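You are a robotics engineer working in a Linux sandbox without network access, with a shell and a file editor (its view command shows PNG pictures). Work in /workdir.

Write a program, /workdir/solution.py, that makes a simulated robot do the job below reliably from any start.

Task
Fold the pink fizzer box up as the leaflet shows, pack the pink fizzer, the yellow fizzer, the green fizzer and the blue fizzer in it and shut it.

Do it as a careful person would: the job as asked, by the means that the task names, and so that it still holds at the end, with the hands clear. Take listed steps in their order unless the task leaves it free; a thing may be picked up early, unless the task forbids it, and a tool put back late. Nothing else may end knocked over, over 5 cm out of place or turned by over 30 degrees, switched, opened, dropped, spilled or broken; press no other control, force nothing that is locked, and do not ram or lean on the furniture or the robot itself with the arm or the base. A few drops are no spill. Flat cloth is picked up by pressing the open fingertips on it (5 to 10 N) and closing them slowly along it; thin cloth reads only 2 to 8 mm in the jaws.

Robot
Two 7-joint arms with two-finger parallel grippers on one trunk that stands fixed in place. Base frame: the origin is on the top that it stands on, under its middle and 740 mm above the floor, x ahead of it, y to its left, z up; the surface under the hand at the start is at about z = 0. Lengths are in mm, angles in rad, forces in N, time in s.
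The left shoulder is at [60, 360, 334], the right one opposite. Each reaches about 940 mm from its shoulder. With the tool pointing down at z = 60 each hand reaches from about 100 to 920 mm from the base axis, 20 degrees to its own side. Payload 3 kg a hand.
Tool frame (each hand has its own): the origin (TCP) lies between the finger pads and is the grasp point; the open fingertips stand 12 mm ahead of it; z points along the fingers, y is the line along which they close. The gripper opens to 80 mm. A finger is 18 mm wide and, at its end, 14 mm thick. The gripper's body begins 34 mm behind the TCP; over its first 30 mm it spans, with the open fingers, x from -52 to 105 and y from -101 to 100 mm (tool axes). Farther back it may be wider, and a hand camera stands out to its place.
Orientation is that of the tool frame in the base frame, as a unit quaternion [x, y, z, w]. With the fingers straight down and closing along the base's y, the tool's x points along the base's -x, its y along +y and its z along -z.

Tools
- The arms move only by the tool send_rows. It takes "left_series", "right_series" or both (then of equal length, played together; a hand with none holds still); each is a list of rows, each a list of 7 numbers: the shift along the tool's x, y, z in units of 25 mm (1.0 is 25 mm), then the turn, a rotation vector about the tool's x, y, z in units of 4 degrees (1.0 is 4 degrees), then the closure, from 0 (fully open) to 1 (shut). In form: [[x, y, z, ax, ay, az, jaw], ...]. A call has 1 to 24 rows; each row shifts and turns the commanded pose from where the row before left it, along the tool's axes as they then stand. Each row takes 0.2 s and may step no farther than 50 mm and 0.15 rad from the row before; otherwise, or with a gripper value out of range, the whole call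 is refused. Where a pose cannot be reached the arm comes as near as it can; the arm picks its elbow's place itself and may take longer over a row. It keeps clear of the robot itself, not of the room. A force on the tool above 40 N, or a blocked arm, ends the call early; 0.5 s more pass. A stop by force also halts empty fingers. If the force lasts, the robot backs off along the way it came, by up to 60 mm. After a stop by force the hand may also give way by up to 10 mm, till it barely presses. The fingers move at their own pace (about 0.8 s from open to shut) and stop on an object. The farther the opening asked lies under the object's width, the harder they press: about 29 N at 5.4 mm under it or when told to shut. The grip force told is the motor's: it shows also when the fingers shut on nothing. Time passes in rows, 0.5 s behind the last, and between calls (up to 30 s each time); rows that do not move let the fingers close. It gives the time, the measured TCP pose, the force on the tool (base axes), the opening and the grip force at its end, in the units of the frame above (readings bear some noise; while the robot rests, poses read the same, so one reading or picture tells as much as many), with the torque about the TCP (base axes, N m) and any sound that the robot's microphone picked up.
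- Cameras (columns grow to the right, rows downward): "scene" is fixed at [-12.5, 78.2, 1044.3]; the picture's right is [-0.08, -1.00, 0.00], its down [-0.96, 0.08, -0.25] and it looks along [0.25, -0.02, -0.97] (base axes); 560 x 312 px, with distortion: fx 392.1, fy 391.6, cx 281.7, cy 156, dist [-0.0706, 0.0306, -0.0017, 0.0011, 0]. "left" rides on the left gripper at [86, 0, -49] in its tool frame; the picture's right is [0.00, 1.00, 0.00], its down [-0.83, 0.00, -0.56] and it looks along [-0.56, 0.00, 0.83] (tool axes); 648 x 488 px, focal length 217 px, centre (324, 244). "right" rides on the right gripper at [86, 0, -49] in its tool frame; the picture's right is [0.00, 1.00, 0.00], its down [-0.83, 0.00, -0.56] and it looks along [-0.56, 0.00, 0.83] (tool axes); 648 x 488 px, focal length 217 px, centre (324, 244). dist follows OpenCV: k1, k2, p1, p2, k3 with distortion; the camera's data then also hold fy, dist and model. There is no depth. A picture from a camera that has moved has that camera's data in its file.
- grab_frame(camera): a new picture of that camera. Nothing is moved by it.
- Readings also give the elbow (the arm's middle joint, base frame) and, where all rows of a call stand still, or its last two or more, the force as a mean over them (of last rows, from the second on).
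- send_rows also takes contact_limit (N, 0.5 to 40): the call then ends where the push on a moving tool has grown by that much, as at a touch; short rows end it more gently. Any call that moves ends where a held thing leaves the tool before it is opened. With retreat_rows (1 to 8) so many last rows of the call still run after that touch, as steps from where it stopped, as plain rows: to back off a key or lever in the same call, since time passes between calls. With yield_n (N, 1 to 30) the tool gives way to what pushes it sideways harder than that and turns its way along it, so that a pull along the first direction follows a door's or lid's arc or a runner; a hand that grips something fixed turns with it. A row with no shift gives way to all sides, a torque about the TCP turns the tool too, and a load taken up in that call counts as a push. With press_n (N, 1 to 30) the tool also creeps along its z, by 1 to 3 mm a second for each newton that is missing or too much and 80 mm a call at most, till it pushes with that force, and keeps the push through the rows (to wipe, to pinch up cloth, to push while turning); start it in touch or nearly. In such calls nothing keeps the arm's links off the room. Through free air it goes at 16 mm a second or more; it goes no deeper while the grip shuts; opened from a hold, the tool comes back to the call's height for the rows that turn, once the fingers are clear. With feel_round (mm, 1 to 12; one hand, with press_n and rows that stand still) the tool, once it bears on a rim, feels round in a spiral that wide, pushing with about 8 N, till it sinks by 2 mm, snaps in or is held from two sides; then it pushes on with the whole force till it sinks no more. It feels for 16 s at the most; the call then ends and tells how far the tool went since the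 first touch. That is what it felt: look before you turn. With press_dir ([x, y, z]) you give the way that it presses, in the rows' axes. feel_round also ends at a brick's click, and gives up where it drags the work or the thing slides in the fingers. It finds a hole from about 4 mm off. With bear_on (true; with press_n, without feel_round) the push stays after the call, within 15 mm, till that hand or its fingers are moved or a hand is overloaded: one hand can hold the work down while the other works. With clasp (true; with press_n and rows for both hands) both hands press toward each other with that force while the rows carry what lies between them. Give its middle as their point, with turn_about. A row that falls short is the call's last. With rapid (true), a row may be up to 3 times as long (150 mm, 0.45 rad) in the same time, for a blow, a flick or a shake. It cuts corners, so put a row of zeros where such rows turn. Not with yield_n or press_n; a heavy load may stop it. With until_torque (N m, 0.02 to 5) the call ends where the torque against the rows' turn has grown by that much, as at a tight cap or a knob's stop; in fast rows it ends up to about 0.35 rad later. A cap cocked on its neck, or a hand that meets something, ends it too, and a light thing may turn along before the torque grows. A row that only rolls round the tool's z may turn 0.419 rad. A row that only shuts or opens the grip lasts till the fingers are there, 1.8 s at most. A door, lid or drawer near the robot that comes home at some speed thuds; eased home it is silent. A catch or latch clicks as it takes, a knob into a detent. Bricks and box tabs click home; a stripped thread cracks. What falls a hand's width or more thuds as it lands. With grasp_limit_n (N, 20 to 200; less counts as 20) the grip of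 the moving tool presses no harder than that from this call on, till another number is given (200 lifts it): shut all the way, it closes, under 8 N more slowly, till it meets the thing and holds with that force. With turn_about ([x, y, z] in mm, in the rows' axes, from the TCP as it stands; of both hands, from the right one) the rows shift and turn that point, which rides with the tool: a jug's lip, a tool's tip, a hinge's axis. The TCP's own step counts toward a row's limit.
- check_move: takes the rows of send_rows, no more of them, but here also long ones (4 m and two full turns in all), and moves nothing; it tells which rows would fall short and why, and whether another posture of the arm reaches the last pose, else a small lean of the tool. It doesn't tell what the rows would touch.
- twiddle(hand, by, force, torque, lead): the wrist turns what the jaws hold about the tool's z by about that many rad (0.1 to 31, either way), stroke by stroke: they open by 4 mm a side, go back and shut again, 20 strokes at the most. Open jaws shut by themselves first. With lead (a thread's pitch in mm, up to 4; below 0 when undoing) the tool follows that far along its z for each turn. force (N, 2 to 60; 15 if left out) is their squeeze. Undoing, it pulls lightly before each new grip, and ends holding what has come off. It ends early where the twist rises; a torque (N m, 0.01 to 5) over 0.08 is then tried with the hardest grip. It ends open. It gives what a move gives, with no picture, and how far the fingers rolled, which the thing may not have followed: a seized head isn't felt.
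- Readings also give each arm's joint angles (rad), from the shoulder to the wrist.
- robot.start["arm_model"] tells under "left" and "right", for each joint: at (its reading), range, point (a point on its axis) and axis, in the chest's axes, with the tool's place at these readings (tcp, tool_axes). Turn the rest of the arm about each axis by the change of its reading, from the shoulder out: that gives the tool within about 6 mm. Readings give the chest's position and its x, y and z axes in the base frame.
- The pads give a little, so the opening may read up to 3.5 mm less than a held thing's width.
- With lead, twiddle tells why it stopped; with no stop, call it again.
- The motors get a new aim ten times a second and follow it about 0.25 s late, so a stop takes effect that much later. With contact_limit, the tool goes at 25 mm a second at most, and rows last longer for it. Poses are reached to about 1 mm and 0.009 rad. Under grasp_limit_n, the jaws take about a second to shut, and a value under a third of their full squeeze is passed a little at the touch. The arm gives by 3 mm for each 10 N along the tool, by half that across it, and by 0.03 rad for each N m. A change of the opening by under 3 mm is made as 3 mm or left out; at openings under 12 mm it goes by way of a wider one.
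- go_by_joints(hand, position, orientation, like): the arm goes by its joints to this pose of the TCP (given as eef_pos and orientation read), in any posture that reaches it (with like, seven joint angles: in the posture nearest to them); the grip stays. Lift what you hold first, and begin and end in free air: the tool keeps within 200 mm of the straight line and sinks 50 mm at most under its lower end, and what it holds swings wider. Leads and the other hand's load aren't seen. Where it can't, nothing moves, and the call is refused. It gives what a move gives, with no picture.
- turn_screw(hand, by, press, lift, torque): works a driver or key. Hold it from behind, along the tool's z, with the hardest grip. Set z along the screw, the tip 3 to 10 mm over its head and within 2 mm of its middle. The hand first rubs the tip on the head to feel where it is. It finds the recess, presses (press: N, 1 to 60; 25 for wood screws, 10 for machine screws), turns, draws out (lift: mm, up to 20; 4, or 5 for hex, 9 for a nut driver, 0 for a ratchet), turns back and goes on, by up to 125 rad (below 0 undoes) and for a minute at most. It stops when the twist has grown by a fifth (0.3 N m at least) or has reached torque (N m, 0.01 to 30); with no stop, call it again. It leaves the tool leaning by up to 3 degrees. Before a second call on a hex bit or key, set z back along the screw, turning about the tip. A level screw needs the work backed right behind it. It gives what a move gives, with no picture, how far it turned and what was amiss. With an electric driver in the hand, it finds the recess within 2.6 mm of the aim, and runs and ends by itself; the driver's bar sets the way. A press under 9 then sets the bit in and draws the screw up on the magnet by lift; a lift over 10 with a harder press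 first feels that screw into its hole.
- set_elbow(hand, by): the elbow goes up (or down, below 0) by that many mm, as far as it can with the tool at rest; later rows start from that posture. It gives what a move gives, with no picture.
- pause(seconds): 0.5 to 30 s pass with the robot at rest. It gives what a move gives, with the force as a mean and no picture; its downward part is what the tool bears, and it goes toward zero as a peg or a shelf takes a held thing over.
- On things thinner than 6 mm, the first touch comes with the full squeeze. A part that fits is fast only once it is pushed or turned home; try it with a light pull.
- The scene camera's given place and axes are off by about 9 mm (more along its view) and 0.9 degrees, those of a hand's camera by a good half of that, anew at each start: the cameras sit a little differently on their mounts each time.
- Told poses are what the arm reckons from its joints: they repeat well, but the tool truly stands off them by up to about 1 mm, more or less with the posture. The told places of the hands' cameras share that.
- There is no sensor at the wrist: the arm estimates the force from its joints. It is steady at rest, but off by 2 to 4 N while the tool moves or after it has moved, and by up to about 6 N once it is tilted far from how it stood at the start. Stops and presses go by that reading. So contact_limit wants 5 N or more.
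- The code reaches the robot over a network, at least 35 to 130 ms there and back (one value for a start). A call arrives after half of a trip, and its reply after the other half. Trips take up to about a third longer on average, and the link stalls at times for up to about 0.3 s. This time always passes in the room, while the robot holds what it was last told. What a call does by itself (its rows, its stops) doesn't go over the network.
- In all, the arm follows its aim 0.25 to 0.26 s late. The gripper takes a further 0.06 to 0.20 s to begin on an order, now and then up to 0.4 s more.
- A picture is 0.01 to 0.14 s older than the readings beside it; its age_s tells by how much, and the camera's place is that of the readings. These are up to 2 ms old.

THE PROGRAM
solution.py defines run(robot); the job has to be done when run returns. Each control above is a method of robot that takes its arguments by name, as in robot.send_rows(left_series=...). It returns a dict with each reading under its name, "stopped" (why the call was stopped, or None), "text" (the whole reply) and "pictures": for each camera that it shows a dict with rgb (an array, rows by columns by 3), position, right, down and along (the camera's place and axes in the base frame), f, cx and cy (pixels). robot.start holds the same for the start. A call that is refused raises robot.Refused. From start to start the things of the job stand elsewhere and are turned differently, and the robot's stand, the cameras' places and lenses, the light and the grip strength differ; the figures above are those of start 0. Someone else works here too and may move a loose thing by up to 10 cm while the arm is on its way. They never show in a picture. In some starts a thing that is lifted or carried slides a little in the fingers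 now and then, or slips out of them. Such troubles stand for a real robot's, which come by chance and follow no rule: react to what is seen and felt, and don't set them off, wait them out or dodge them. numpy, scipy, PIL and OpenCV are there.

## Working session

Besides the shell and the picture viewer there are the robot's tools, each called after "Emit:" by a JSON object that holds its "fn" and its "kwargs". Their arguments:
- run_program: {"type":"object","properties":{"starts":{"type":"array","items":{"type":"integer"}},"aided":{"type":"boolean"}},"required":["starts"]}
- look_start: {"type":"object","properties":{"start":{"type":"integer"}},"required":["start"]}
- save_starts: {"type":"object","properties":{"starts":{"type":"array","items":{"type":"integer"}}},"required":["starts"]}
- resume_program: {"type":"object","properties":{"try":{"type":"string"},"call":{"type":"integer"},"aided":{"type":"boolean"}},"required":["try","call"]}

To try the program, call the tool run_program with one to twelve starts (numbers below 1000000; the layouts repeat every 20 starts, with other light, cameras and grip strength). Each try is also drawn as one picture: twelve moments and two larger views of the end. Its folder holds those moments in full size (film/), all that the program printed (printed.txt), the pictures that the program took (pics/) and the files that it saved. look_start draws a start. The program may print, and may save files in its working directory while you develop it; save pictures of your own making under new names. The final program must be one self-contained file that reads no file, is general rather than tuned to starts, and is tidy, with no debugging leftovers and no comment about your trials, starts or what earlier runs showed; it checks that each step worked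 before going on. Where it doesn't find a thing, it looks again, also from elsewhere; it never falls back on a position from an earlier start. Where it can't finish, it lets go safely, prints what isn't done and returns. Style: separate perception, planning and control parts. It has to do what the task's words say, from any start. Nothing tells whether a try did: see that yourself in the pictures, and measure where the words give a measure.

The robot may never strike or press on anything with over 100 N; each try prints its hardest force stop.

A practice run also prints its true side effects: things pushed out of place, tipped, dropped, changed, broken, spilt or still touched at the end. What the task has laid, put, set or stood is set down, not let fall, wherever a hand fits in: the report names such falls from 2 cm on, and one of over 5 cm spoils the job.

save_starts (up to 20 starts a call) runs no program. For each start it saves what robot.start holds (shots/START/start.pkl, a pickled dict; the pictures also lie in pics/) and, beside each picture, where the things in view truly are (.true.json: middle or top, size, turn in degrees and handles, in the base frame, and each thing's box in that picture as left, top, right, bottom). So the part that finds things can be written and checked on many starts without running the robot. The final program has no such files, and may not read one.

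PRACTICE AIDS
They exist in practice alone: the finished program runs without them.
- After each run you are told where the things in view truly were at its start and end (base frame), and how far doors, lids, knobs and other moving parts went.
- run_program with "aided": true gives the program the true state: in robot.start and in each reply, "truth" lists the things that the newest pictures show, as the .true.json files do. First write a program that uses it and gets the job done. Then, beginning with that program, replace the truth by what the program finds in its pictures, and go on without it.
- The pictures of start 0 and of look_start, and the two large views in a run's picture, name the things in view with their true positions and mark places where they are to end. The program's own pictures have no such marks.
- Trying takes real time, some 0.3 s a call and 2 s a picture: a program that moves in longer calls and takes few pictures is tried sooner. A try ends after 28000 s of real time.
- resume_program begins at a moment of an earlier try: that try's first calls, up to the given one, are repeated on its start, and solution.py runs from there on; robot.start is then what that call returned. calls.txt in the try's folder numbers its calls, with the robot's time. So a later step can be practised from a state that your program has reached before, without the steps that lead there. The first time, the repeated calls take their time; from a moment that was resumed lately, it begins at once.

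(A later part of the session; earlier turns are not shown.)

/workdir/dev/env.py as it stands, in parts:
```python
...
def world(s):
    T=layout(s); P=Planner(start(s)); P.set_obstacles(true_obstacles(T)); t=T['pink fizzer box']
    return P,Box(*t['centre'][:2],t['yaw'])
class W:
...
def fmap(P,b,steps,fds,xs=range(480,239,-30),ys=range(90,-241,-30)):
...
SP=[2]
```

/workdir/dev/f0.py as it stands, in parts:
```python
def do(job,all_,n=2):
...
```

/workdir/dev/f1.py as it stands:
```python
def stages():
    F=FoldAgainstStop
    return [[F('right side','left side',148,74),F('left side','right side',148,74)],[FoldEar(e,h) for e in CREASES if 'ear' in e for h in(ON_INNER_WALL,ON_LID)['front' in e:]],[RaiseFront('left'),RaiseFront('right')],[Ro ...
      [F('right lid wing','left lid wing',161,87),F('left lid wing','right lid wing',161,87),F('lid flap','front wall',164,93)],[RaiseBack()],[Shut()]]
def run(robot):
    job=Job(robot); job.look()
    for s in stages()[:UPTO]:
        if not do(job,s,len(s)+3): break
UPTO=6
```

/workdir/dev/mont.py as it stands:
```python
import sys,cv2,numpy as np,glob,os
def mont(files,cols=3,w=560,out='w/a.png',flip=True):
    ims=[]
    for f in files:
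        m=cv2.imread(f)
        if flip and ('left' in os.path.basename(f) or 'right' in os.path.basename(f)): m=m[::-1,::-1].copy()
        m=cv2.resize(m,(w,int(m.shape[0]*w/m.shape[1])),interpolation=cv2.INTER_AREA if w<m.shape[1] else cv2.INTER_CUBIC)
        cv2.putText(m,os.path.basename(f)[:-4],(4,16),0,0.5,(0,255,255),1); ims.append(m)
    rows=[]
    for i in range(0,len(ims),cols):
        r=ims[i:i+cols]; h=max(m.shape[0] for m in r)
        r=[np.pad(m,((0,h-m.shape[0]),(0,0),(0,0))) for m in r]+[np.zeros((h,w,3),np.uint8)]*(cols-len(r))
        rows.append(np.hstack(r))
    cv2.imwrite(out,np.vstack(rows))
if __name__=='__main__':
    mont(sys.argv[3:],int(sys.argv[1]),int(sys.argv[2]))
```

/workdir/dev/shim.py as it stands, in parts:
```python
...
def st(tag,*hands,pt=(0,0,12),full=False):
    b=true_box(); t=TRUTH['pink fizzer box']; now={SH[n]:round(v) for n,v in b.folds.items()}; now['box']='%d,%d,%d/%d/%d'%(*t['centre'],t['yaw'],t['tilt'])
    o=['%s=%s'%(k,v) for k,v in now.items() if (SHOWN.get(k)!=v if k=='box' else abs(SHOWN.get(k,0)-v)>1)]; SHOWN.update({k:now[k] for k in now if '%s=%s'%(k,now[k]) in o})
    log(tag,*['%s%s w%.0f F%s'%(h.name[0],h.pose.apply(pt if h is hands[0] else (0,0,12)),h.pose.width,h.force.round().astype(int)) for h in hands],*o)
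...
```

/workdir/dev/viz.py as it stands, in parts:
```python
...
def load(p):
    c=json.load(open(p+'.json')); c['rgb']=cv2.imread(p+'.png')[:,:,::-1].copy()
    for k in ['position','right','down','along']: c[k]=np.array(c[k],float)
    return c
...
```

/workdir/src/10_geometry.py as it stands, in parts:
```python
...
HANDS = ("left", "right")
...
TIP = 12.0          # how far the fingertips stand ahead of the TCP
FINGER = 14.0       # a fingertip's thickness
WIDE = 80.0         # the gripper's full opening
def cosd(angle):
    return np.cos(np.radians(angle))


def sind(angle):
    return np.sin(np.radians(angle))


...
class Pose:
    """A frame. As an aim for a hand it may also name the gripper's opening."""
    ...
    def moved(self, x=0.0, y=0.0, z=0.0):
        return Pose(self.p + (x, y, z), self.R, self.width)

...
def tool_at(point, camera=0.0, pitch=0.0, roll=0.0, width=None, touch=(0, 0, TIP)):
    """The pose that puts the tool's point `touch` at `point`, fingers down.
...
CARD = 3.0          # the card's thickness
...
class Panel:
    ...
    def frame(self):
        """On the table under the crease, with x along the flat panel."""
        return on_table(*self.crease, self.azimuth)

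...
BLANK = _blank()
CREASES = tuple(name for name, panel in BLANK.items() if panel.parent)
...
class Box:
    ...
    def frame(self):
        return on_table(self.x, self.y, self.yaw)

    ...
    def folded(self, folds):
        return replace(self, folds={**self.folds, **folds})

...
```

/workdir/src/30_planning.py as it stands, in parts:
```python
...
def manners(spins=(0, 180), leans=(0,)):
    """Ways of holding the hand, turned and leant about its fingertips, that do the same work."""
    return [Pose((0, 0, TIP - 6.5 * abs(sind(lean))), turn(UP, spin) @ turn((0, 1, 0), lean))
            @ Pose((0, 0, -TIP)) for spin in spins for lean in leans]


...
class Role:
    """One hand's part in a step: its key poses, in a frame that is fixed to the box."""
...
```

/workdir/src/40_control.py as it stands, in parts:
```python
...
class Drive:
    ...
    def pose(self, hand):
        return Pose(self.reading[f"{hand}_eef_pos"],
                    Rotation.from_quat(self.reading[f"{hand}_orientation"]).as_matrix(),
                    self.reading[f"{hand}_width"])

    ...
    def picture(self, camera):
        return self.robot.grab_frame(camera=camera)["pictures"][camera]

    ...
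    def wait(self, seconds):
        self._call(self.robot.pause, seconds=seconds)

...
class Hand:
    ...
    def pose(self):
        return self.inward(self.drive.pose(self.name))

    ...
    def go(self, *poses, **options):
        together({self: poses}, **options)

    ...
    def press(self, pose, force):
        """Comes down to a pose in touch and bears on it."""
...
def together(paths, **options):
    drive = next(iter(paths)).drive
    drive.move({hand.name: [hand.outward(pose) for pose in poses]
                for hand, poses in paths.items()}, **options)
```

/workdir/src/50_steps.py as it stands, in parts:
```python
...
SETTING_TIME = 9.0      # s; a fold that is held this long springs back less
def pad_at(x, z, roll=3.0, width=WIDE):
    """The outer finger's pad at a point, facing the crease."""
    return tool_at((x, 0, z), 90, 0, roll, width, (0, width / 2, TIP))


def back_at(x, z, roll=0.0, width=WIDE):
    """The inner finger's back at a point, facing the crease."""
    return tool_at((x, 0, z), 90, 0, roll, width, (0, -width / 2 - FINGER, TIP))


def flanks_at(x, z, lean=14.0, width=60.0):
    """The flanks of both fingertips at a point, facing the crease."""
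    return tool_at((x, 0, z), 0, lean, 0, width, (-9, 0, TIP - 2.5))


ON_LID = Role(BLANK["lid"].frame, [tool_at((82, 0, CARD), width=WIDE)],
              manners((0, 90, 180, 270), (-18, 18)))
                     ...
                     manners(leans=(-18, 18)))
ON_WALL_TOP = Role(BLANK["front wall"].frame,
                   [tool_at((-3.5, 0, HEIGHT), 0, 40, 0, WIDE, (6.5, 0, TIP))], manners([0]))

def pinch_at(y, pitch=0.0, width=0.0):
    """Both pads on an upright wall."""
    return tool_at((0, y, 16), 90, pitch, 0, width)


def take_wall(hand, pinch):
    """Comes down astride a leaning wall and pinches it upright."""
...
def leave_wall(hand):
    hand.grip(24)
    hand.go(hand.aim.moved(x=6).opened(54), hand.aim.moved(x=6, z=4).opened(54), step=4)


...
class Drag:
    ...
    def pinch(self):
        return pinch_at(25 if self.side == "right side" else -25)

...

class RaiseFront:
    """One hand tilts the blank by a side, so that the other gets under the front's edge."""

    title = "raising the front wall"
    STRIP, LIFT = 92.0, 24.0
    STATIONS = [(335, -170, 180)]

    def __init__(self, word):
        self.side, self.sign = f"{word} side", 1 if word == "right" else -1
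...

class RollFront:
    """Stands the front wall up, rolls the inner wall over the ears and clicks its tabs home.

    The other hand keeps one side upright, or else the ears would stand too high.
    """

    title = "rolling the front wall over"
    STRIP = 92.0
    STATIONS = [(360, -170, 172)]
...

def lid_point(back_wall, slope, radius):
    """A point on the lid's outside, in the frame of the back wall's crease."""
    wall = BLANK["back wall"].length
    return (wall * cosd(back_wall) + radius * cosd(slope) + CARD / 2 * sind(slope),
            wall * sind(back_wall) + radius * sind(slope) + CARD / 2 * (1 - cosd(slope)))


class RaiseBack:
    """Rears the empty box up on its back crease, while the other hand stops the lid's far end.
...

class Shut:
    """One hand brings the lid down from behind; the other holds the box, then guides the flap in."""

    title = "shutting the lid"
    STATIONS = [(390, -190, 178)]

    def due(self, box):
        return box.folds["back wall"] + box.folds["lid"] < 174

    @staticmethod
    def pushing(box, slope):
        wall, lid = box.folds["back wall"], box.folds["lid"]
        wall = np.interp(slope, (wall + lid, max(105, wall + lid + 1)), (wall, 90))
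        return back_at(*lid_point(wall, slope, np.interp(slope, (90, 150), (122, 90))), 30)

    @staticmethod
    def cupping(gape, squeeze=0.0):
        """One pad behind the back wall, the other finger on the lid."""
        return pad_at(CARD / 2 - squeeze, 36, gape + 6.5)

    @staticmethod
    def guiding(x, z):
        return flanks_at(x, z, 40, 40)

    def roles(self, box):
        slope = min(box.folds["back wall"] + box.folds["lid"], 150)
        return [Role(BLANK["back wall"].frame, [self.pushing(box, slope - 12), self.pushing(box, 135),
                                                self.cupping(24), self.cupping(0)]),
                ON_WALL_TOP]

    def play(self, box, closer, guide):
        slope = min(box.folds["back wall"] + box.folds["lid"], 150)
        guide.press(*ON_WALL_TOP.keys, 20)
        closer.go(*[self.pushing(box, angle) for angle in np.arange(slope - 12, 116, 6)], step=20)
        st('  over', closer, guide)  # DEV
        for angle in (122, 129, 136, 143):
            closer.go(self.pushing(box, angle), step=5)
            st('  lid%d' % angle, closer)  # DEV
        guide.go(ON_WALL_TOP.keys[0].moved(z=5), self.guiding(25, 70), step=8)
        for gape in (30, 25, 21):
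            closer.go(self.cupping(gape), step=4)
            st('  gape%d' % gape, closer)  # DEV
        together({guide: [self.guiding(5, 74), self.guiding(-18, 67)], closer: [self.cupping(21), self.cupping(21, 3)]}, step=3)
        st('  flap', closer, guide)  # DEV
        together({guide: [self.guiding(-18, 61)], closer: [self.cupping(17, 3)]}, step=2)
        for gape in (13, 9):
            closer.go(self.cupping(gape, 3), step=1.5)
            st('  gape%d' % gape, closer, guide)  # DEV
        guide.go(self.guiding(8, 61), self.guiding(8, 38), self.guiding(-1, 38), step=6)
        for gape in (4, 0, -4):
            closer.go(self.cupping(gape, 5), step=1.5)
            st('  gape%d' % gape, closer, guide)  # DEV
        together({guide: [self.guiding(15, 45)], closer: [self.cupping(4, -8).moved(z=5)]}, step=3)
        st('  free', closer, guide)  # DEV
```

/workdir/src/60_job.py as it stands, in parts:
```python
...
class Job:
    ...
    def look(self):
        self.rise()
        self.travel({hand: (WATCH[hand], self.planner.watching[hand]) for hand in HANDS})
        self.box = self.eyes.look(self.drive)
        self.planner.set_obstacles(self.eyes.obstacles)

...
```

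```bash
cd /workdir && sh dev/lg
```

```text
look t=880 n=2 fw=89 wt=86 iw=94 fl=97 Rs=89 RFe=90 RBe=89 Rw=92 Ls=90 LFe=90 LBe=90 Lw=93 box=386,-39,2/-179/0
   slide 79 2 to [ 362.7  -87.7 -179. ] in 1 tested 1 True
== dragging the box to where the arms have room 8.0s [24.1 48.3  0. ]
   cast rc
   gap 315 l m0.40 room inf r m0.66 room 70
  dragged r[-23.6 -73.2  15.5] w3 F[-2  0  0] box=364,-88,2/-179/0
look t=906 n=17
== raising the back wall 0.0s 
   cast ra la
   gap 214 l m0.80 room 74 r m0.29 room 77
  lifted r[201.9  45.3  15.4] w10 F[ 1 -1  0] l[-0.4  9.7 52. ] w3 F[-1  1 -3] box=364,-89,38/-179/0
  under r[179.9  44.9   4.2] w10 F[ 1 -2  1] l[-0.3  9.7 51.8] w3 F[-1  1 -3]
  lowered r[175.8  45.1  23. ] w10 F[ 1 -1  0] l[-0.4 10.  15.5] w3 F[ 0  2 -2] bw=9 lid=7 box=364,-89,2/-179/0
  25 r[163.2  44.8  59.5] w10 F[ 1 -3  1] l[-0.6 10.1 15.4] w3 F[ 1  3 -2] bw=16 lid=13
  40 r[139.5  44.7  95.1] w10 F[ 3 -1  1] l[-0.6  9.9 15.5] w3 F[ 0  3 -2] bw=29
  55 r[106.5  44.6 121.5] w10 F[ 0 -3  0] l[-0.6  9.9 15.5] w3 F[ 0  1 -2] bw=45
  70 r[ 67.6  45.3 139.7] w10 F[ 1 -3  0] l[-0.6  9.8 15.6] w3 F[-1  2 -2] bw=60 lid=11
  85 r[ 23.1  45.3 146. ] w10 F[ 0 -2  1] l[-0.6  9.8 15.5] w3 F[ 0  2 -2] bw=77
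  95 r[ -7.2  45.2 146.5] w10 F[ 0 -2  2] l[-0.6  9.9 15.5] w3 F[ 0  2 -2] bw=90
  back r[154.7  45.3  86.2] w10 F[0 0 1] l[-0.5  9.8 15.6] w3 F[ 0  1 -2] bw=45 lid=1
look t=951 n=42
```

```bash
cd /workdir && python3 - <<'E'
s=open('src/50_steps.py').read()
def sub(a,b,new):
    global s
    i=s.index(a); j=s.index(b,i) if b else len(s)
    s=s[:i]+new+s[j:]
sub("class RaiseFront:","class RollFront:",'''class RaiseWall:
    """One hand lifts the box by a side, so that the other gets under the far end of a wall's strip."""

    LIFT = 28.0
    STATIONS = [(345, -150, 182)]

    def __init__(self, name, word):
        self.name, self.side, self.title = name, f"{word} side", f"raising the {name}"
        self.front, sign = name == "front wall", 1 if word == "right" else -1
        if self.front:
            self.strip, self.end, self.aside = 92.0, 70.0, 52 * sign
            self.pinch = pinch_at(45 * sign, 8 * sign)
        else:
            self.strip, self.end, self.aside = 181.0, 95.0, -45 * sign
            self.pinch = pinch_at(-10 * sign, -15 * sign)

    def due(self, box):
        return box.folds[self.name] < 14

    def under(self, angle):
        deeper, lower = 8, 9
        if not self.front:
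            deeper, lower = (np.interp(angle, (25, 85), ends) for ends in ((8, -1), (9, 28)))
        return flanks_at(self.strip * cosd(angle) - deeper, max(9.5, self.strip * sind(angle) - lower),
                         20 if self.front else 25, 10).moved(y=self.aside)

    def roles(self, box):
        return [Role(BLANK[self.name].frame,
                     [self.under(0).moved(x=20), self.under(self.end / 2), self.under(self.end)]),
                Role(BLANK[self.side].frame, [self.pinch])]

    def play(self, box, worker, holder):
        take_wall(holder, self.pinch)
        together({holder: [self.pinch.moved(z=self.LIFT)], worker: [self.under(0).moved(x=22, z=12)]},
                 step=12)
        worker.go(self.under(0).moved(x=18), self.under(0), step=4)
        arc = [self.under(angle) for angle in np.linspace(np.degrees(34 / self.strip), self.end, 14)]
        together({holder: [self.pinch], worker: arc[:1]}, step=4)
        worker.go(*arc)
        if not self.front:
            worker.drive.wait(SETTING_TIME)
        st('  raised', worker, holder)  # DEV
        worker.go(*[pose.moved(x=10) for pose in arc[::-1]])
        leave_wall(holder)


''')
sub("def lid_point",None,'''class Shut:
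    """One hand brings the lid over from behind. The other holds the front wall down, then stops it."""

    title = "shutting the lid"
    STATIONS = [(380, -100, 180)]

    def due(self, box):
        return box.folds["back wall"] + box.folds["lid"] < 174

    @staticmethod
    def pushing(slope):
        """The fingertips on the lid's outside, rubbing outward to keep the back wall upright."""
        wall = min(slope - 8, 90)
        radius = np.interp(slope, (50, 95, 180), (130, 102, 116))
        x = 43 * cosd(wall) + radius * cosd(slope) + CARD / 2 * sind(slope)
        z = 43 * sind(wall) + radius * sind(slope) + CARD / 2 * (1 - cosd(slope))
        return tool_at((x, 0, z), 0, 28, 0, 40, (np.interp(slope, (145, 160), (-7, 6.5)), 0, TIP))

    def roles(self, box):
        slope = min(box.folds["back wall"] + box.folds["lid"], 150)
        return [Role(BLANK["back wall"].frame, [self.pushing(angle) for angle in (slope - 12, 120, 180)],
                     manners([0])), replace(ON_WALL_TOP, hand_gap=-70)]

    def play(self, box, closer, holder):
        slope = min(box.folds["back wall"] + box.folds["lid"], 150)
        holder.press(*ON_WALL_TOP.keys, 20)
        closer.go(*[self.pushing(angle) for angle in np.arange(slope - 12, 106, 5)], step=20)
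        closer.drive.picture(closer.name)  # DEV
        st('  over', closer, holder)  # DEV
        for angle in (112, 120, 128, 135, 141):
            closer.go(self.pushing(angle), step=5)
            st('  lid%d' % angle, closer, holder)  # DEV
        holder.go(ON_WALL_TOP.keys[0].moved(z=5), flanks_at(14, 60, 40), flanks_at(14, 24, 40),
                  flanks_at(3, 24, 40), step=8)
        st('  stop', closer, holder)  # DEV
        for angle in (150, 157, 163, 168, 173, 177, 180, 183, 185):
            closer.go(self.pushing(angle), step=3)
            st('  lid%d' % angle, closer, holder)  # DEV
            if angle == 163: closer.drive.picture(closer.name)  # DEV
        closer.drive.wait(SETTING_TIME)
        together({holder: [flanks_at(20, 24, 40)], closer: [self.pushing(170)]}, step=3)
        st('  free', closer, holder)  # DEV
''')
s=s.replace('''[self.pushing(angle) for angle in (slope - 12, 120, 180)],''','''[self.pushing(slope - 8).moved(x=25), self.pushing(120), self.pushing(180)],''')
s=s.replace("np.arange(slope - 12, 106, 5)","np.arange(slope - 8, 106, 5)")
open('src/50_steps.py','w').write(s)
s=open('dev/f1.py').read()
s=s.replace("[RaiseFront('left'),RaiseFront('right')]","[RaiseWall('front wall',w) for w in HANDS]").replace("[RaiseBack()]","[RaiseWall('back wall',w) for w in HANDS]")
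open('dev/f1.py','w').write(s)
E
cat > dev/f2.py <<'E'
def run(robot):
    job=Job(robot); job.look(); do(job,[Shut()],1); job.drive.wait(20); job.look()
E
cat > dev/t.py <<'E'
from env import *
P,b=world(13)
f={n:90. for n in CREASES}; f.update({'back wall':45,'lid':0})
b=b.folded(f); SP[0]=1
fmap(P,b,[W(Shut(),f)],[60,75,90,105,120,255,270,285],xs=range(420,269,-30))
E
(cd dev && python3 t.py); sh dev/rs f2 093_start13 486
```

```text
420 ....00000000 .....0000011 .....10..... ...110...... ...0000..... .........000 .........111 ...00000001.
390 ...000000000 000000000000 111111111001 0000100..... ..00100..... .........000 .11111110111 .00000000000
360 000000000000 000000000000 000000001000 000000110..1 00000000.... ....00000000 .00000000000 ..0000000000
330 000000000000 000000000000 000000000000 000000110000 000000000... ..0000000000 .00000000000 ..0000000000
300 00000000.... 000000000000 000000000000 000001000000 000000000000 ..0000000000 .00000000000 ..0000000000
270 0000000..... 00000000.... 000000000000 000000000000 000000000000 ..0000000000 .00000000000 ..0000000000
```

Emit:
{"fn": "resume_program", "kwargs": {"try": "093_start13", "call": 486, "aided": true}}

```text
start 13: the program ran to its end; ended at 1086 s after 68 calls; force stops 0; side effects: none; picture: runs/094_start13/film.png
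truly, at the start (base frame, mm): pink fizzer box middle [327.0, -59.0, 2.0], turned 171.0 degrees; pink fizzer middle [332.0, 333.0, 13.0], turned 94.0 degrees; pink fizzer box inside top [327.0, -61.0, 3.0], turned 171.0 degrees; yellow fizzer middle [327.0, 409.0, 13.0], turned 94.0 degrees; green fizzer middle [256.0, 328.0, 13.0], turned 94.0 degrees; blue fizzer middle [251.0, 404.0, 13.0], turned 94.0 degrees; fizzer box leaflet middle [599.0, 249.0, 133.0], turned -88.0 degrees; pink fizzer box left front ear middle [443.0, 22.0, 2.0], turned to -0.0 degrees (shut 90.0, open 0.0); pink fizzer box left side middle [429.0, -75.0, 2.0], turned to 0.0 degrees (shut 90.0, open 0.0); pink fizzer box inner wall middle [349.0, 84.0, 2.0], turned to 0.0 degrees (shut 90.0, open 0.0); pink fizzer box wall top middle [345.0, 60.0, 2.0], turned to -0.0 degrees (shut 90.0, open 0.0); pink fizzer box front wall middle [341.0, 35.0, 2.0], turned to -0.0 degrees (shut 90.0, open 0.0); fizzer tray middle [292.0, 368.0, 6.0], turned 94.0 degrees; pink fizzer box left back ear middle [414.0, -169.0, 2.0], turned to 0.0 degrees (shut 90.0, open 0.0); pink fizzer box right front ear middle [240.0, 53.0, 2.0], turned to -0.0 degrees (shut 90.0, open 0.0); pink fizzer box back wall middle [312.0, -154.0, 2.0], turned to -0.0 degrees (shut 90.0, open 0.0)
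truly, at the end (base frame, mm): pink fizzer box middle [373.0, -99.0, 2.0], turned -178.0 degrees; pink fizzer middle [332.0, 333.0, 13.0], turned 94.0 degrees; pink fizzer box inside top [373.0, -101.0, 3.0], turned -178.0 degrees; green fizzer middle [256.0, 328.0, 13.0], turned 94.0 degrees; pink fizzer box lid flap middle [374.0, -145.0, 160.0], turned to 96.9 degrees (shut 90.0, open 0.0); pink fizzer box lid middle [376.0, -180.0, 101.0], turned to 55.4 degrees (shut 90.0, open 0.0); pink fizzer box left lid wing middle [451.0, -161.0, 99.0], turned to 92.6 degrees (shut 90.0, open 0.0); pink fizzer box right lid wing middle [299.0, -167.0, 99.0], turned to 91.9 degrees (shut 90.0, open 0.0); pink fizzer box left back ear middle [433.0, -168.0, 23.0], turned to 88.4 degrees (shut 90.0, open 0.0); pink fizzer box back wall middle [376.0, -187.0, 18.0], turned to 51.3 degrees (shut 90.0, open 0.0); pink fizzer box right back ear middle [318.0, -173.0, 23.0], turned to 88.5 degrees (shut 90.0, open 0.0); pink fizzer box wall top middle [370.0, -28.0, 45.0], turned to 85.6 degrees (shut 90.0, open 0.0); pink fizzer box left side middle [454.0, -96.0, 23.0], turned to 89.4 degrees (shut 90.0, open 0.0); pink fizzer box front wall middle [370.0, -25.0, 23.0], turned to 89.3 degrees (shut 90.0, open 0.0); pink fizzer box right side middle [291.0, -102.0, 23.0], turned to 89.4 degrees (shut 90.0, open 0.0); fizzer box leaflet middle [599.0, 249.0, 133.0], turned -88.0 degrees
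truly, parts that move: pink fizzer box left front ear turns from 90 (shut) to 0 (open) degrees: -0 at the start, -0 to -0 on the way, -0 at the end; pink fizzer box left side turns from 90 (shut) to 0 (open) degrees: 0 at the start, 0 to 89.9 on the way, 89.4 at the end; pink fizzer box inner wall turns from 90 (shut) to 0 (open) degrees: 0 at the start, 0 to 93.5 on the way, 93.4 at the end; pink fizzer box wall top turns from 90 (shut) to 0 (open) degrees: -0 at the start, -0 to 85.6 on the way, 85.6 at the end; pink fizzer box front wall turns from 90 (shut) to 0 (open) degrees: -0 at the start, -0 to 90.6 on the way, 89.3 at the end; pink fizzer box left back ear turns from 90 (shut) to 0 (open) degrees: 0 at the start, 0 to 90.3 on the way, 88.4 at the end; pink fizzer box right front ear turns from 90 (shut) to 0 (open) degrees: -0 at the start, -0 to -0 on the way, -0 at the end; pink fizzer box back wall turns from 90 (shut) to 0 (open) degrees: -0 at the start, -1.1 to 90.6 on the way, 51.3 at the end
```

```bash
cd /workdir && sh dev/lg; ls $(ls -d runs/* | tail -1)/pics | grep png | tail -7
```

```text
look t=952 n=2 fw=89 wt=86 iw=94 bw=45 fl=97 Rs=89 RFe=90 RBe=90 Rw=92 Ls=90 LFe=90 LBe=90 Lw=93 box=364,-89,2/-179/0
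   slide 15 1 to [ 388.4 -112.6 -175. ] in 1 tested 6 True
== dragging the box to where the arms have room 10.1s [-24.  24.   4.]
   cast rc
   gap 93 l m0.44 room inf r m0.51 room inf
  dragged r[ 25.3 -43.1  16.3] w3 F[ 0 -1 -1] Lw=109 box=389,-114,2/-176/0
look t=978 n=17 Lw=93 box=387,-113,2/-177/0
   slide 64 0 to [ 373.6 -101.  -177. ] in 1 tested 1 True
== dragging the box to where the arms have room 9.7s [ 12.7 -12.7   0. ]
   cast la
   gap 157 l m1.10 room inf r m0.39 room inf
  dragged l[-12.3 -13.   16.1] w3 F[-1 -1 -3] bw=43 box=374,-101,2/-177/0
look t=1006 n=32
== shutting the lid 0.0s 
   cast ra la
   gap 280 l m0.64 room 83 r m0.21 room 105
  over r[-20.   -0.1 141.9] w40 F[ 4 -3  0] l[-8.1  0.2 51.3] w80 F[ 3  3 17] fw=91 bw=91 lid=14 box=374,-101,4/-177/2
  lid112 r[-31.3  -0.1 139.4] w40 F[ 2 -3  0] l[-7.9  0.1 51.3] w80 F[ 4  3 16] lid=20
  lid120 r[-45.9  -0.1 133.8] w40 F[ 2 -4  1] l[-7.5  0.2 51.2] w80 F[ 5  2 17] lid=28 box=375,-101,5/-177/3
  lid128 r[-59.1   0.3 126.5] w40 F[ 2 -4  1] l[-7.7 -0.  51.2] w80 F[ 4  1 16] lid=37 box=375,-102,5/-177/3
  lid135 r[-69.7  -0.2 119.1] w40 F[ 2 -2  1] l[-7.7 -0.1 51.2] w80 F[ 4  1 16] lid=44
  lid141 r[-78.5  -0.  111.6] w40 F[ 1 -3  1] l[-7.9 -0.1 51.2] w80 F[ 3  1 16] lid=50 box=375,-102,4/-177/2
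  stop r[-78.4  -0.1 111.6] w40 F[ 1 -3  1] l[ 8.4  0.3 16.2] w60 F[ 4  2 -4] fw=89 box=375,-103,6/-177/3
  lid150 r[-93.4  -0.3 100.3] w40 F[ 2 -3  1] l[ 8.6  0.3 16.2] w60 F[ 4  2 -4] lid=61 box=375,-104,11/-177/7
  lid157 r[-106.3    0.5   91.5] w40 F[ 1 -3  0] l[ 8.3  0.2 16.3] w60 F[ 3  1 -4] lid=70 box=376,-104,15/-177/11
  lid163 r[-114.2   -0.1   82. ] w40 F[ 2 -3  1] l[ 8.4  0.3 16.3] w60 F[ 3  1 -3] lid=74 box=376,-103,7/-177/4
  lid168 r[-118.     0.1   72.3] w40 F[ 2 -4  2] l[ 8.3  0.3 16.3] w60 F[ 3  1 -3] lid=78 box=376,-102,2/-177/0
  lid173 r[-120.4    0.2   62.7] w40 F[ 0 -2  1] l[ 8.4  0.3 16.2] w60 F[ 3  1 -3] lid=83
  lid177 r[-121.5   -0.3   55.1] w40 F[-1 -2  1] l[ 8.2  0.3 16.2] w60 F[ 3  1 -4] lid=87
  lid180 r[-122.1   -0.3   48.7] w40 F[ 0 -2  1] l[ 8.3  0.3 16.2] w60 F[ 3  2 -3] lid=90
  lid183 r[-122.1   -0.1   44.4] w40 F[ 1 -5  5] l[ 8.3  0.3 16.2] w60 F[ 3  1 -4] lid=92
  lid185 r[-122.1   -0.1   44.1] w40 F[ 2 -6 18] l[ 8.3  0.2 16.3] w60 F[ 2  1 -3]
  free r[-119.    -0.5   67.9] w40 F[-2 -1  1] l[25.5  0.1 16.3] w60 F[ 2  1 -3] bw=86 lid=85 box=375,-101,2/-177/0
look t=1064 n=64 bw=51 lid=55 RBe=88 LBe=88 box=373,-99,2/-178/0
look t=1086 n=68
575_right.png
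583_right.png
594_right.png
607_left.png
608_right.png
612_left.png
613_right.png
```

```bash
cd /workdir && ls -lat w | head -40; ls runs/002*/pics runs/003*/pics | head -60; python3 -c "
import json,glob
for f in sorted(glob.glob('shots/13/pics/*scene*.true.json'))[:1]:
    for t in json.load(open(f)): 
        if 'lid' in t['name'] or t['name']=='pink fizzer box' or 'leaflet' in t['name']: print(t)
"
```

```text
total 2876
-rw-r--r--  1 agent agent  785092 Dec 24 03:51 a.png
-rw-r--r--  1 agent agent    1089 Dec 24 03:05 2.txt
-rw-r--r--  1 agent agent    1089 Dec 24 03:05 1.txt
drwxr-xr-x  2 agent agent    4096 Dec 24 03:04 .
drwxr-xr-x 10 agent agent    4096 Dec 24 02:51 ..
-rw-r--r--  1 agent agent 2139275 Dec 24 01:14 b.png
runs/002_start0/pics:
000_left.json
000_left.png
000_right.json
000_right.png
000_scene.json
000_scene.png
003_right.json
003_right.png
005_right.json
005_right.png
008_right.json
008_right.png
010_right.json
010_right.png
012_right.json
012_right.png
017_left.json
017_left.png
019_left.json
019_left.png
021_right.json
021_right.png
024_right.json
024_right.png
026_right.json
026_right.png
027_scene.json
027_scene.png

runs/003_start13/pics:
000_left.json
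000_left.png
000_right.json
000_right.png
000_scene.json
000_scene.png
004_left.json
004_left.png
006_left.json
006_left.png
009_left.json
009_left.png
018_scene.json
018_scene.png
019_left.json
019_left.pngTraceback (most recent call last):
  File "<string>", line 5, in <module>
    if 'lid' in t['name'] or t['name']=='pink fizzer box' or 'leaflet' in t['name']: print(t)
                ~^^^^^^^^
TypeError: string indices must be integers, not 'str'
```

```bash
cd /workdir && python3 - <<'E'
import pickle
L=pickle.load(open('runs/094_start13/looks.pkl','rb'))[-1]['truth']
for n in ('pink fizzer box','pink fizzer box lid','pink fizzer box lid flap','pink fizzer box inside','fizzer box leaflet','pink fizzer'): print(L[n])
E
python3 dev/mont.py 4 400 runs/002_start0/pics/0{00,17,19}_left.png runs/003_start13/pics/0{04,06,09}_left.png runs/094_start13/pics/{583,594}_right.png
```

```text
{'name': 'pink fizzer box', 'centre': [373.0, -99.0, 2.0], 'size': [163.0, 148.0, 3.0], 'yaw': -178.0, 'tilt': 0, 'foot_top_z': [0.0, 3.0]}
{'name': 'pink fizzer box lid', 'centre': [376.0, -180.0, 101.0], 'moves': 'turns', 'axis': [-1.0, -0.04, 0.0], 'pivot': [377.0, -200.0, 35.0], 'now': 55.4, 'shut_open': [90.0, 0.0]}
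{'name': 'pink fizzer box lid flap', 'centre': [374.0, -145.0, 160.0], 'handles': [[374.0, -136.0, 157.0]], 'moves': 'turns', 'axis': [-1.0, -0.04, 0.0], 'pivot': [375.0, -160.0, 167.0], 'now': 96.9, 'shut_open': [90.0, 0.0]}
{'name': 'pink fizzer box inside', 'top': [373.0, -101.0, 3.0], 'size': [136.0, 111.0], 'yaw': -178.0}
{'name': 'fizzer box leaflet', 'centre': [599.0, 249.0, 133.0], 'size': [420.0, 193.0, 265.0], 'yaw': -88.0, 'tilt': 0, 'foot_top_z': [0.0, 265.0]}
{'name': 'pink fizzer', 'centre': [332.0, 333.0, 13.0], 'size': [44.0, 44.0, 17.0], 'yaw': 94.0, 'tilt': 0, 'foot_top_z': [4.0, 21.0]}
```

View /workdir/w/a.png

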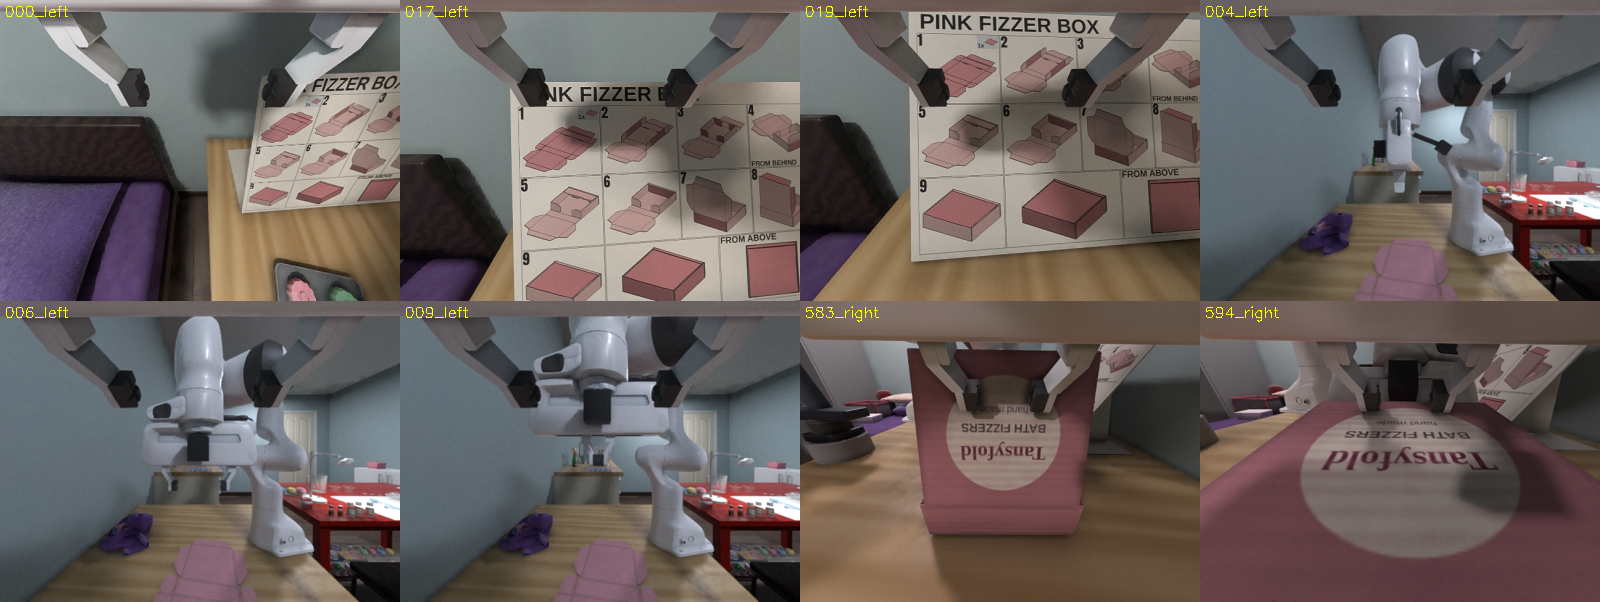

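```bash
cd /workdir && python3 - <<'E'
s=open('src/50_steps.py').read()
def sub(a,b,new):
    global s
    i=s.index(a); j=s.index(b,i) if b else len(s)
    s=s[:i]+new+s[j:]
sub("ON_WALL_TOP = ","\n\ndef pinch_at","")
sub("class Shut:",None,'''class Shut:
    """One hand brings the lid over from behind; the other holds the box, then tucks the flap in.

    It is the flap, springing against the inner wall, that keeps the lid shut.
    """

    title = "shutting the lid"
    STATIONS = [(380, -100, 180)]

    def __init__(self, word):
        self.sign = 1 if word == "right" else -1

    def due(self, box):
        return box.folds["back wall"] + box.folds["lid"] < 174

    @staticmethod
    def pushing(slope):
        """A finger's back on the outside of the lid."""
        wall, radius = min(slope - 8, 90), np.interp(slope, (50, 95, 140), (130, 104, 96))
        return back_at(43 * cosd(wall) + radius * cosd(slope) + CARD / 2 * sind(slope),
                       43 * sind(wall) + radius * sind(slope) + CARD / 2 * (1 - cosd(slope)), 30)

    @staticmethod
    def cupping(gape, squeeze=0.0):
        """One pad behind the back wall, the other finger on the lid."""
        return pad_at(CARD / 2 - squeeze, 36, gape + 6.5)

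    def finger_at(self, x, z):
        """The flank of one fingertip at a point by the front wall; the hand is beside the lid."""
        return tool_at((x, 52 * self.sign, z), 0, 32, 0, WIDE, (-9, 47 * self.sign, TIP - 2.5))

    def roles(self, box):
        slope = min(box.folds["back wall"] + box.folds["lid"], 140)
        return [Role(BLANK["back wall"].frame @ Pose((0, -52 * self.sign, 0)),
                     [self.pushing(slope - 8).moved(x=25), self.pushing(110), self.cupping(24),
                      self.cupping(0)]),
                Role(BLANK["front wall"].frame, [self.finger_at(-16, 56), self.finger_at(30, 105)],
                     manners([0]), hand_gap=-60)]

    def play(self, box, closer, guide):
        slope = min(box.folds["back wall"] + box.folds["lid"], 140)
        guide.press(self.finger_at(-16, 56), 16)
        st('  held', guide)  # DEV
        closer.go(*[self.pushing(angle) for angle in np.arange(slope - 8, 141, 4)], step=20)
        closer.drive.picture(closer.name)  # DEV
        st('  over', closer, guide)  # DEV
        guide.go(self.finger_at(-16, 62), self.finger_at(38, 64), self.finger_at(38, 108), step=14)
        closer.go(self.pushing(146), self.cupping(30, -3), self.cupping(22), step=6)
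        st('  cupped', closer, guide)  # DEV
        together({guide: [self.finger_at(6, 100), self.finger_at(-2, 78), self.finger_at(-17, 69)],
                  closer: [self.cupping(22), self.cupping(22), self.cupping(21, 3)]}, step=6)
        st('  flap', closer, guide)  # DEV
        together({guide: [self.finger_at(-18, 62)], closer: [self.cupping(17, 4)]}, step=2)
        st('  flap', closer, guide)  # DEV
        together({guide: [self.finger_at(-18, 58)], closer: [self.cupping(11, 4)]}, step=1.5)
        st('  flap', closer, guide)  # DEV
        together({guide: [self.finger_at(10, 60)], closer: [self.cupping(10)]}, step=4)
        st('  in', closer, guide)  # DEV
        guide.go(self.finger_at(10, 34), self.finger_at(1.5, 34), step=8)
        for gape in (5, 0, -4):
            closer.go(self.cupping(gape, 3), step=1.5)
            st('  gape%d' % gape, closer, guide)  # DEV
        closer.drive.wait(SETTING_TIME)
        together({guide: [self.finger_at(20, 40)], closer: [self.cupping(4, -8).moved(z=15)]}, step=3)
        st('  free', closer, guide)  # DEV
''')
open('src/50_steps.py','w').write(s)
s=open('dev/f1.py').read()
s=s.replace("[Shut()]","[Shut(w) for w in HANDS]").replace("164,93","96,35").replace("UPTO=6","UPTO=7").replace("len(s)+3)","1 if isinstance(s[0],Shut) else len(s)+3)")
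open('dev/f1.py','w').write(s)
E
cat > dev/t.py <<'E'
from env import *
P,b=world(13)
f={n:90. for n in CREASES}; f.update({'back wall':45,'lid':0})
b=b.folded(f); SP[0]=1
s=Shut('right'); print([(r.frame@r.keys[-1]).p for r in s.roles(b)])
fmap(P,b,[W(Shut(w),f) for w in HANDS],[60,75,90,105,120,270],xs=range(420,269,-30))
E
(cd dev && python3 t.py); sh dev/rs f1 090_start13 273
```

```text
[array([52. , 37.1, 52.5]), array([  99. , -116.7,  108.3])]
420 ....00000001 .....0000011 .....02..... ...000...... ...0000..... .........002
390 ...000000000 000000000011 000000000111 0000000..... ..11101..... .02222222222
360 000000000000 000000000000 000000001111 011111100..1 00011200.... .22222222222
330 000000000000 000000000000 000011111010 011111110010 000001000... .22000002222
300 00000000.... 000000000000 000000000000 000011110101 000000100001 .00000000002
270 0000000..... 00000000.... 000000000000 000001110000 000000010000 .00000000000
```

Emit:
{"fn": "resume_program", "kwargs": {"try": "090_start13", "call": 273, "aided": true}}

```text
start 13: the program ran to its end; ended at 1116 s after 271 calls; force stops 3, the hardest at 40 N; side effects: none; picture: runs/095_start13/film.png
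truly, at the start (base frame, mm): pink fizzer box middle [327.0, -59.0, 2.0], turned 171.0 degrees; pink fizzer middle [332.0, 333.0, 13.0], turned 94.0 degrees; pink fizzer box inside top [327.0, -61.0, 3.0], turned 171.0 degrees; yellow fizzer middle [327.0, 409.0, 13.0], turned 94.0 degrees; green fizzer middle [256.0, 328.0, 13.0], turned 94.0 degrees; blue fizzer middle [251.0, 404.0, 13.0], turned 94.0 degrees; fizzer box leaflet middle [599.0, 249.0, 133.0], turned -88.0 degrees; pink fizzer box left front ear middle [443.0, 22.0, 2.0], turned to -0.0 degrees (shut 90.0, open 0.0); pink fizzer box left side middle [429.0, -75.0, 2.0], turned to 0.0 degrees (shut 90.0, open 0.0); pink fizzer box inner wall middle [349.0, 84.0, 2.0], turned to 0.0 degrees (shut 90.0, open 0.0); pink fizzer box wall top middle [345.0, 60.0, 2.0], turned to -0.0 degrees (shut 90.0, open 0.0); pink fizzer box front wall middle [341.0, 35.0, 2.0], turned to -0.0 degrees (shut 90.0, open 0.0); fizzer tray middle [292.0, 368.0, 6.0], turned 94.0 degrees; pink fizzer box left back ear middle [414.0, -169.0, 2.0], turned to 0.0 degrees (shut 90.0, open 0.0); pink fizzer box right front ear middle [240.0, 53.0, 2.0], turned to -0.0 degrees (shut 90.0, open 0.0); pink fizzer box back wall middle [312.0, -154.0, 2.0], turned to -0.0 degrees (shut 90.0, open 0.0)
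truly, at the end (base frame, mm): pink fizzer box middle [222.0, -257.0, 2.0], turned -71.0 degrees; pink fizzer middle [332.0, 333.0, 13.0], turned 94.0 degrees; pink fizzer box inside top [224.0, -256.0, 3.0], turned -71.0 degrees; green fizzer middle [256.0, 328.0, 13.0], turned 94.0 degrees; pink fizzer box right lid wing middle [426.0, -267.0, 18.0], turned to 92.9 degrees (shut 90.0, open 0.0); pink fizzer box lid middle [398.0, -196.0, 2.0], turned to 0.0 degrees (shut 90.0, open 0.0); pink fizzer box left lid wing middle [376.0, -123.0, 18.0], turned to 92.4 degrees (shut 90.0, open 0.0); pink fizzer box right back ear middle [308.0, -288.0, 23.0], turned to 89.1 degrees (shut 90.0, open 0.0); pink fizzer box lid flap middle [478.0, -168.0, 9.0], turned to 25.7 degrees (shut 90.0, open 0.0); pink fizzer box left back ear middle [270.0, -180.0, 23.0], turned to 90.2 degrees (shut 90.0, open 0.0); pink fizzer box back wall middle [313.0, -225.0, 2.0], turned to -0.0 degrees (shut 90.0, open 0.0); pink fizzer box right side middle [249.0, -334.0, 23.0], turned to 88.8 degrees (shut 90.0, open 0.0); pink fizzer box left side middle [195.0, -180.0, 23.0], turned to 89.9 degrees (shut 90.0, open 0.0); fizzer box leaflet middle [599.0, 249.0, 133.0], turned -88.0 degrees; pink fizzer box wall top middle [155.0, -280.0, 45.0], turned to 85.5 degrees (shut 90.0, open 0.0); pink fizzer box inner wall middle [159.0, -279.0, 24.0], turned to 93.5 degrees (shut 90.0, open 0.0)
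truly, parts that move: pink fizzer box left front ear turns from 90 (shut) to 0 (open) degrees: -0 at the start, -0.9 to 144.2 on the way, 89.5 at the end; pink fizzer box left side turns from 90 (shut) to 0 (open) degrees: 0 at the start, 0 to 135 on the way, 89.9 at the end; pink fizzer box inner wall turns from 90 (shut) to 0 (open) degrees: 0 at the start, 0 to 107.8 on the way, 93.5 at the end; pink fizzer box wall top turns from 90 (shut) to 0 (open) degrees: -0 at the start, -0.3 to 97.8 on the way, 85.5 at the end; pink fizzer box front wall turns from 90 (shut) to 0 (open) degrees: -0 at the start, -0.2 to 90.7 on the way, 89.3 at the end; pink fizzer box left back ear turns from 90 (shut) to 0 (open) degrees: 0 at the start, -1 to 153 on the way, 90.2 at the end; pink fizzer box right front ear turns from 90 (shut) to 0 (open) degrees: -0 at the start, -8.7 to 141.7 on the way, 89.5 at the end; pink fizzer box back wall turns from 90 (shut) to 0 (open) degrees: -0 at the start, -5.5 to 0.5 on the way, -0 at the end
```

```bash
cd /workdir && sh dev/lgs "dragged|  up |  push |prised|held thing"
```

```text
#### runs/095_start13
look t=541 n=2 fw=89 wt=86 iw=94 Rs=89 RFe=90 RBe=89 Ls=89 LFe=90 LBe=90 box=367,-189,2/-178/0
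== folding the lid flap up 0.1s 
   cast rc la
   HALT n=16 stopped in row 3 (left hand): the force on the tool passed its limit at 40 N (the readings
   TROUBLE stopped in row 3 (left hand): the force 
look t=577 n=23 box=367,-188,2/-178/0
== folding the lid flap up 0.1s 
   cast rc la
  fold r[-8.2  0.3 27.1] w40 F[ 2 -2  1] l[13.8 -1.1  2.1] w60 F[3 0 3] fl=103 box=367,-185,2/-178/0
look t=618 n=40 fl=60 box=367,-171,2/-178/0
== dragging the box to where the arms have room 4.7s [   0.  -177.1  -29.5]
   cast la
look t=644 n=55
== folding the right lid wing up 0.0s 
   cast lc ra
  half l[16.   1.1 17.8] w41 F[10 -1  0] r[96.7 -0.3  1.6] w78 F[13 -1  7] Rw=43 box=374,1,2/152/0
look t=689 n=79 Rw=18 box=371,3,2/151/0
== dragging the box to where the arms have room 5.5s [  0.  -16.1  10.7]
   cast la
look t=713 n=94
== folding the left lid wing up 0.1s 
   cast rc lc
  fold r[-25.3   0.5  10.6] w40 F[ 0 -1  3] l[96.6  0.   0.6] w78 F[ 7 -3  2] Lw=156 box=367,25,2/163/0
look t=774 n=122 Lw=92 box=370,23,2/163/0
== dragging the box to where the arms have room 11.7s [ 72. 144.  48.]
   cast rc
look t=807 n=137
== dragging the box to where the arms have room 12.4s [117.6 117.6  78.4]
   cast la
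look t=843 n=152 box=220,-255,2/-71/0
== folding the right lid wing up 15.4s 
   cast rc la
  fold r[-23.4   0.7  12.6] w40 F[ 0 -2  6] l[12.  -0.2  2.3] w60 F[ 2 -1  2] Rw=156 Lw=97 box=220,-254,2/-71/0
look t=900 n=170 Rw=93 Lw=92 box=219,-253,2/-71/0
== raising the back wall 0.0s 
   cast rc lc
  raised r[ -7.2  45.2 146.5] w10 F[-1  1 -1] l[-0.6  9.4 16.2] w3 F[ 1  1 -1] fl=29 box=220,-254,2/-71/0
look t=941 n=190
== raising the back wall 0.1s 
   cast rc lc
  raised r[ -7.3  45.  146.3] w10 F[1 1 0] l[ 0.2  8.4 15.8] w3 F[-1  0 -1] fl=27 box=221,-254,2/-71/0
look t=984 n=210
== raising the back wall 0.1s 
   cast ra lc
  raised r[ -7.2  45.2 146.5] w10 F[ 1  0 -3] l[-0.4  9.7 15.7] w3 F[ 1  0 -2] box=221,-255,2/-71/0
look t=1032 n=231
== raising the back wall 0.1s 
   cast rc lc
  raised r[ -7.2  44.8 146.1] w10 F[-2  2  0] l[-0.7  9.5 15.6] w3 F[ 0 -1 -2] box=221,-256,2/-71/0
look t=1073 n=251
== raising the back wall 0.0s 
   cast rc lc
  raised r[ -7.3  45.3 146.3] w10 F[-3  0 -2] l[-0.4  9.8 16.7] w3 F[ 0  0 -1] box=222,-257,2/-71/0
look t=1115 n=271
```

```bash
cd /workdir && sed -n 2,22p runs/095_start13/log.txt | cut -c1-170; python3 - <<'E'
s=open('src/50_steps.py').read()
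def rep(a,b):
    global s
    assert a in s,a
    s=s.replace(a,b)
rep('''ON_LID = ''','''def finger_at(x, y, z, lean):
    """The flank of one fingertip at a point, facing the crease; the hand is off to that side."""
    return tool_at((x, y, z), 0, lean, 0, WIDE, (-9, np.sign(y) * (WIDE + FINGER) / 2, TIP - 2.5))


ON_LID = ''')
rep('''        """The flank of one fingertip at a point by the front wall; the hand is beside the lid."""
        return tool_at((x, 52 * self.sign, z), 0, 32, 0, WIDE, (-9, 47 * self.sign, TIP - 2.5))
''','''        return finger_at(x, 52 * self.sign, z, 32)
''')
s=s.replace("self.finger_at","self.guiding").replace("def finger_at(self","def guiding(self")
rep('''        deeper, lower = 8, 9
        if not self.front:
            deeper, lower = (np.interp(angle, (25, 85), ends) for ends in ((8, -1), (9, 28)))
        return flanks_at(self.strip * cosd(angle) - deeper, max(9.5, self.strip * sind(angle) - lower),
                         20 if self.front else 25, 10).moved(y=self.aside)
''','''        x, z = self.strip * cosd(angle) - 8, max(9.5, self.strip * sind(angle) - 9)
        if self.front:
            return flanks_at(x, z, 20, 10).moved(y=self.aside)
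        upright = np.interp(angle, (25, 85), (0, 1))
        return finger_at(x + 9 * upright, self.aside, z + 2 - 21 * upright, 27)
''')
rep("[self.under(0).moved(x=20), self.under(self.end / 2)","[self.under(0).moved(x=self.run_up), self.under(self.end / 2)")
rep("self.strip, self.end, self.aside = 92.0, 70.0, 52 * sign","self.strip, self.end, self.aside, self.run_up = 92.0, 70.0, 52 * sign, 20.0")
rep("self.strip, self.end, self.aside = 181.0, 95.0, -45 * sign","self.strip, self.end, self.aside, self.run_up = 181.0, 95.0, -45 * sign, 46.0")
rep('''        together({holder: [self.pinch.moved(z=self.LIFT)], worker: [self.under(0).moved(x=22, z=12)]},
                 step=12)
        worker.go(self.under(0).moved(x=18), self.under(0), step=4)
''','''        ready = self.under(0).moved(x=self.run_up)
        together({holder: [self.pinch.moved(z=self.LIFT)], worker: [ready.moved(z=12)]}, step=12)
        worker.go(ready, self.under(0), step=5)
''')
open('src/50_steps.py','w').write(s)
E
cat > dev/t.py <<'E'
from env import *
P,b=world(13)
f={n:90. for n in CREASES}; f.update({'back wall':0,'lid':0})
b=b.folded(f); SP[0]=1
S=[RaiseWall('back wall',w) for w in HANDS*2]
for s in S[2:]: s.aside*=-1
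fmap(P,b,[W(s,f) for s in S],[60,75,90,105,120,270],xs=range(420,269,-30))
E
(cd dev && python3 t.py)
```

```text
== folding the lid flap up 0.1s 
   cast rc la
   gap 180 l m0.64 room inf r m0.11 room inf
  push -22 1.2 r[22.8  0.3  1.5] w80 F[31 -3  1] fl=2 box=368,-178,2/-178/0
  up r[17.7  0.2 18. ] w80 F[24  0 10] fl=31 box=368,-177,2/-178/0
  up r[14.6  0.3 23.1] w80 F[22 -1 12] fl=41
  prised fl=17 box=367,-187,2/-178/0
   HALT n=16 stopped in row 3 (left hand): the force on the tool passed its limit at 40 N (the readings
   TROUBLE stopped in row 3 (left hand): the force 
look t=577 n=23 box=367,-188,2/-178/0
== folding the lid flap up 0.1s 
   cast rc la
   gap 176 l m0.65 room inf r m0.10 room inf
  fold r[-8.2  0.3 27.1] w40 F[ 2 -2  1] l[13.8 -1.1  2.1] w60 F[3 0 3] fl=103 box=367,-185,2/-178/0
look t=618 n=40 fl=60 box=367,-171,2/-178/0
   slide 41 10 to [ 360.8    6.  -207.5] in 1 tested 1 True
== dragging the box to where the arms have room 4.7s [   0.  -177.1  -29.5]
   cast la
   gap 118 l m1.00 room inf r m0.39 room inf
  dragged l[-22.4 114.8  16.1] w3 F[ 1 -1 -1] box=361,5,2/153/0
look t=644 n=55
420 ....00000998 .....9991999 ............ ...22....... ...00....... ...........0
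390 ...000000000 000009999999 080000000999 02222....... ..000....... ...000000000
360 000000000000 000000099999 000000099999 000000.....9 446400...... ...000000002
330 00000000.... 000000000000 111999999999 001009000009 54f6000..... ...020020020
300 000000...... 000000000000 111199999999 100909009090 04e000000.00 ...000022220
270 00000....... 00000....... 000000000000 011110000991 000800000000 ...000000000
```

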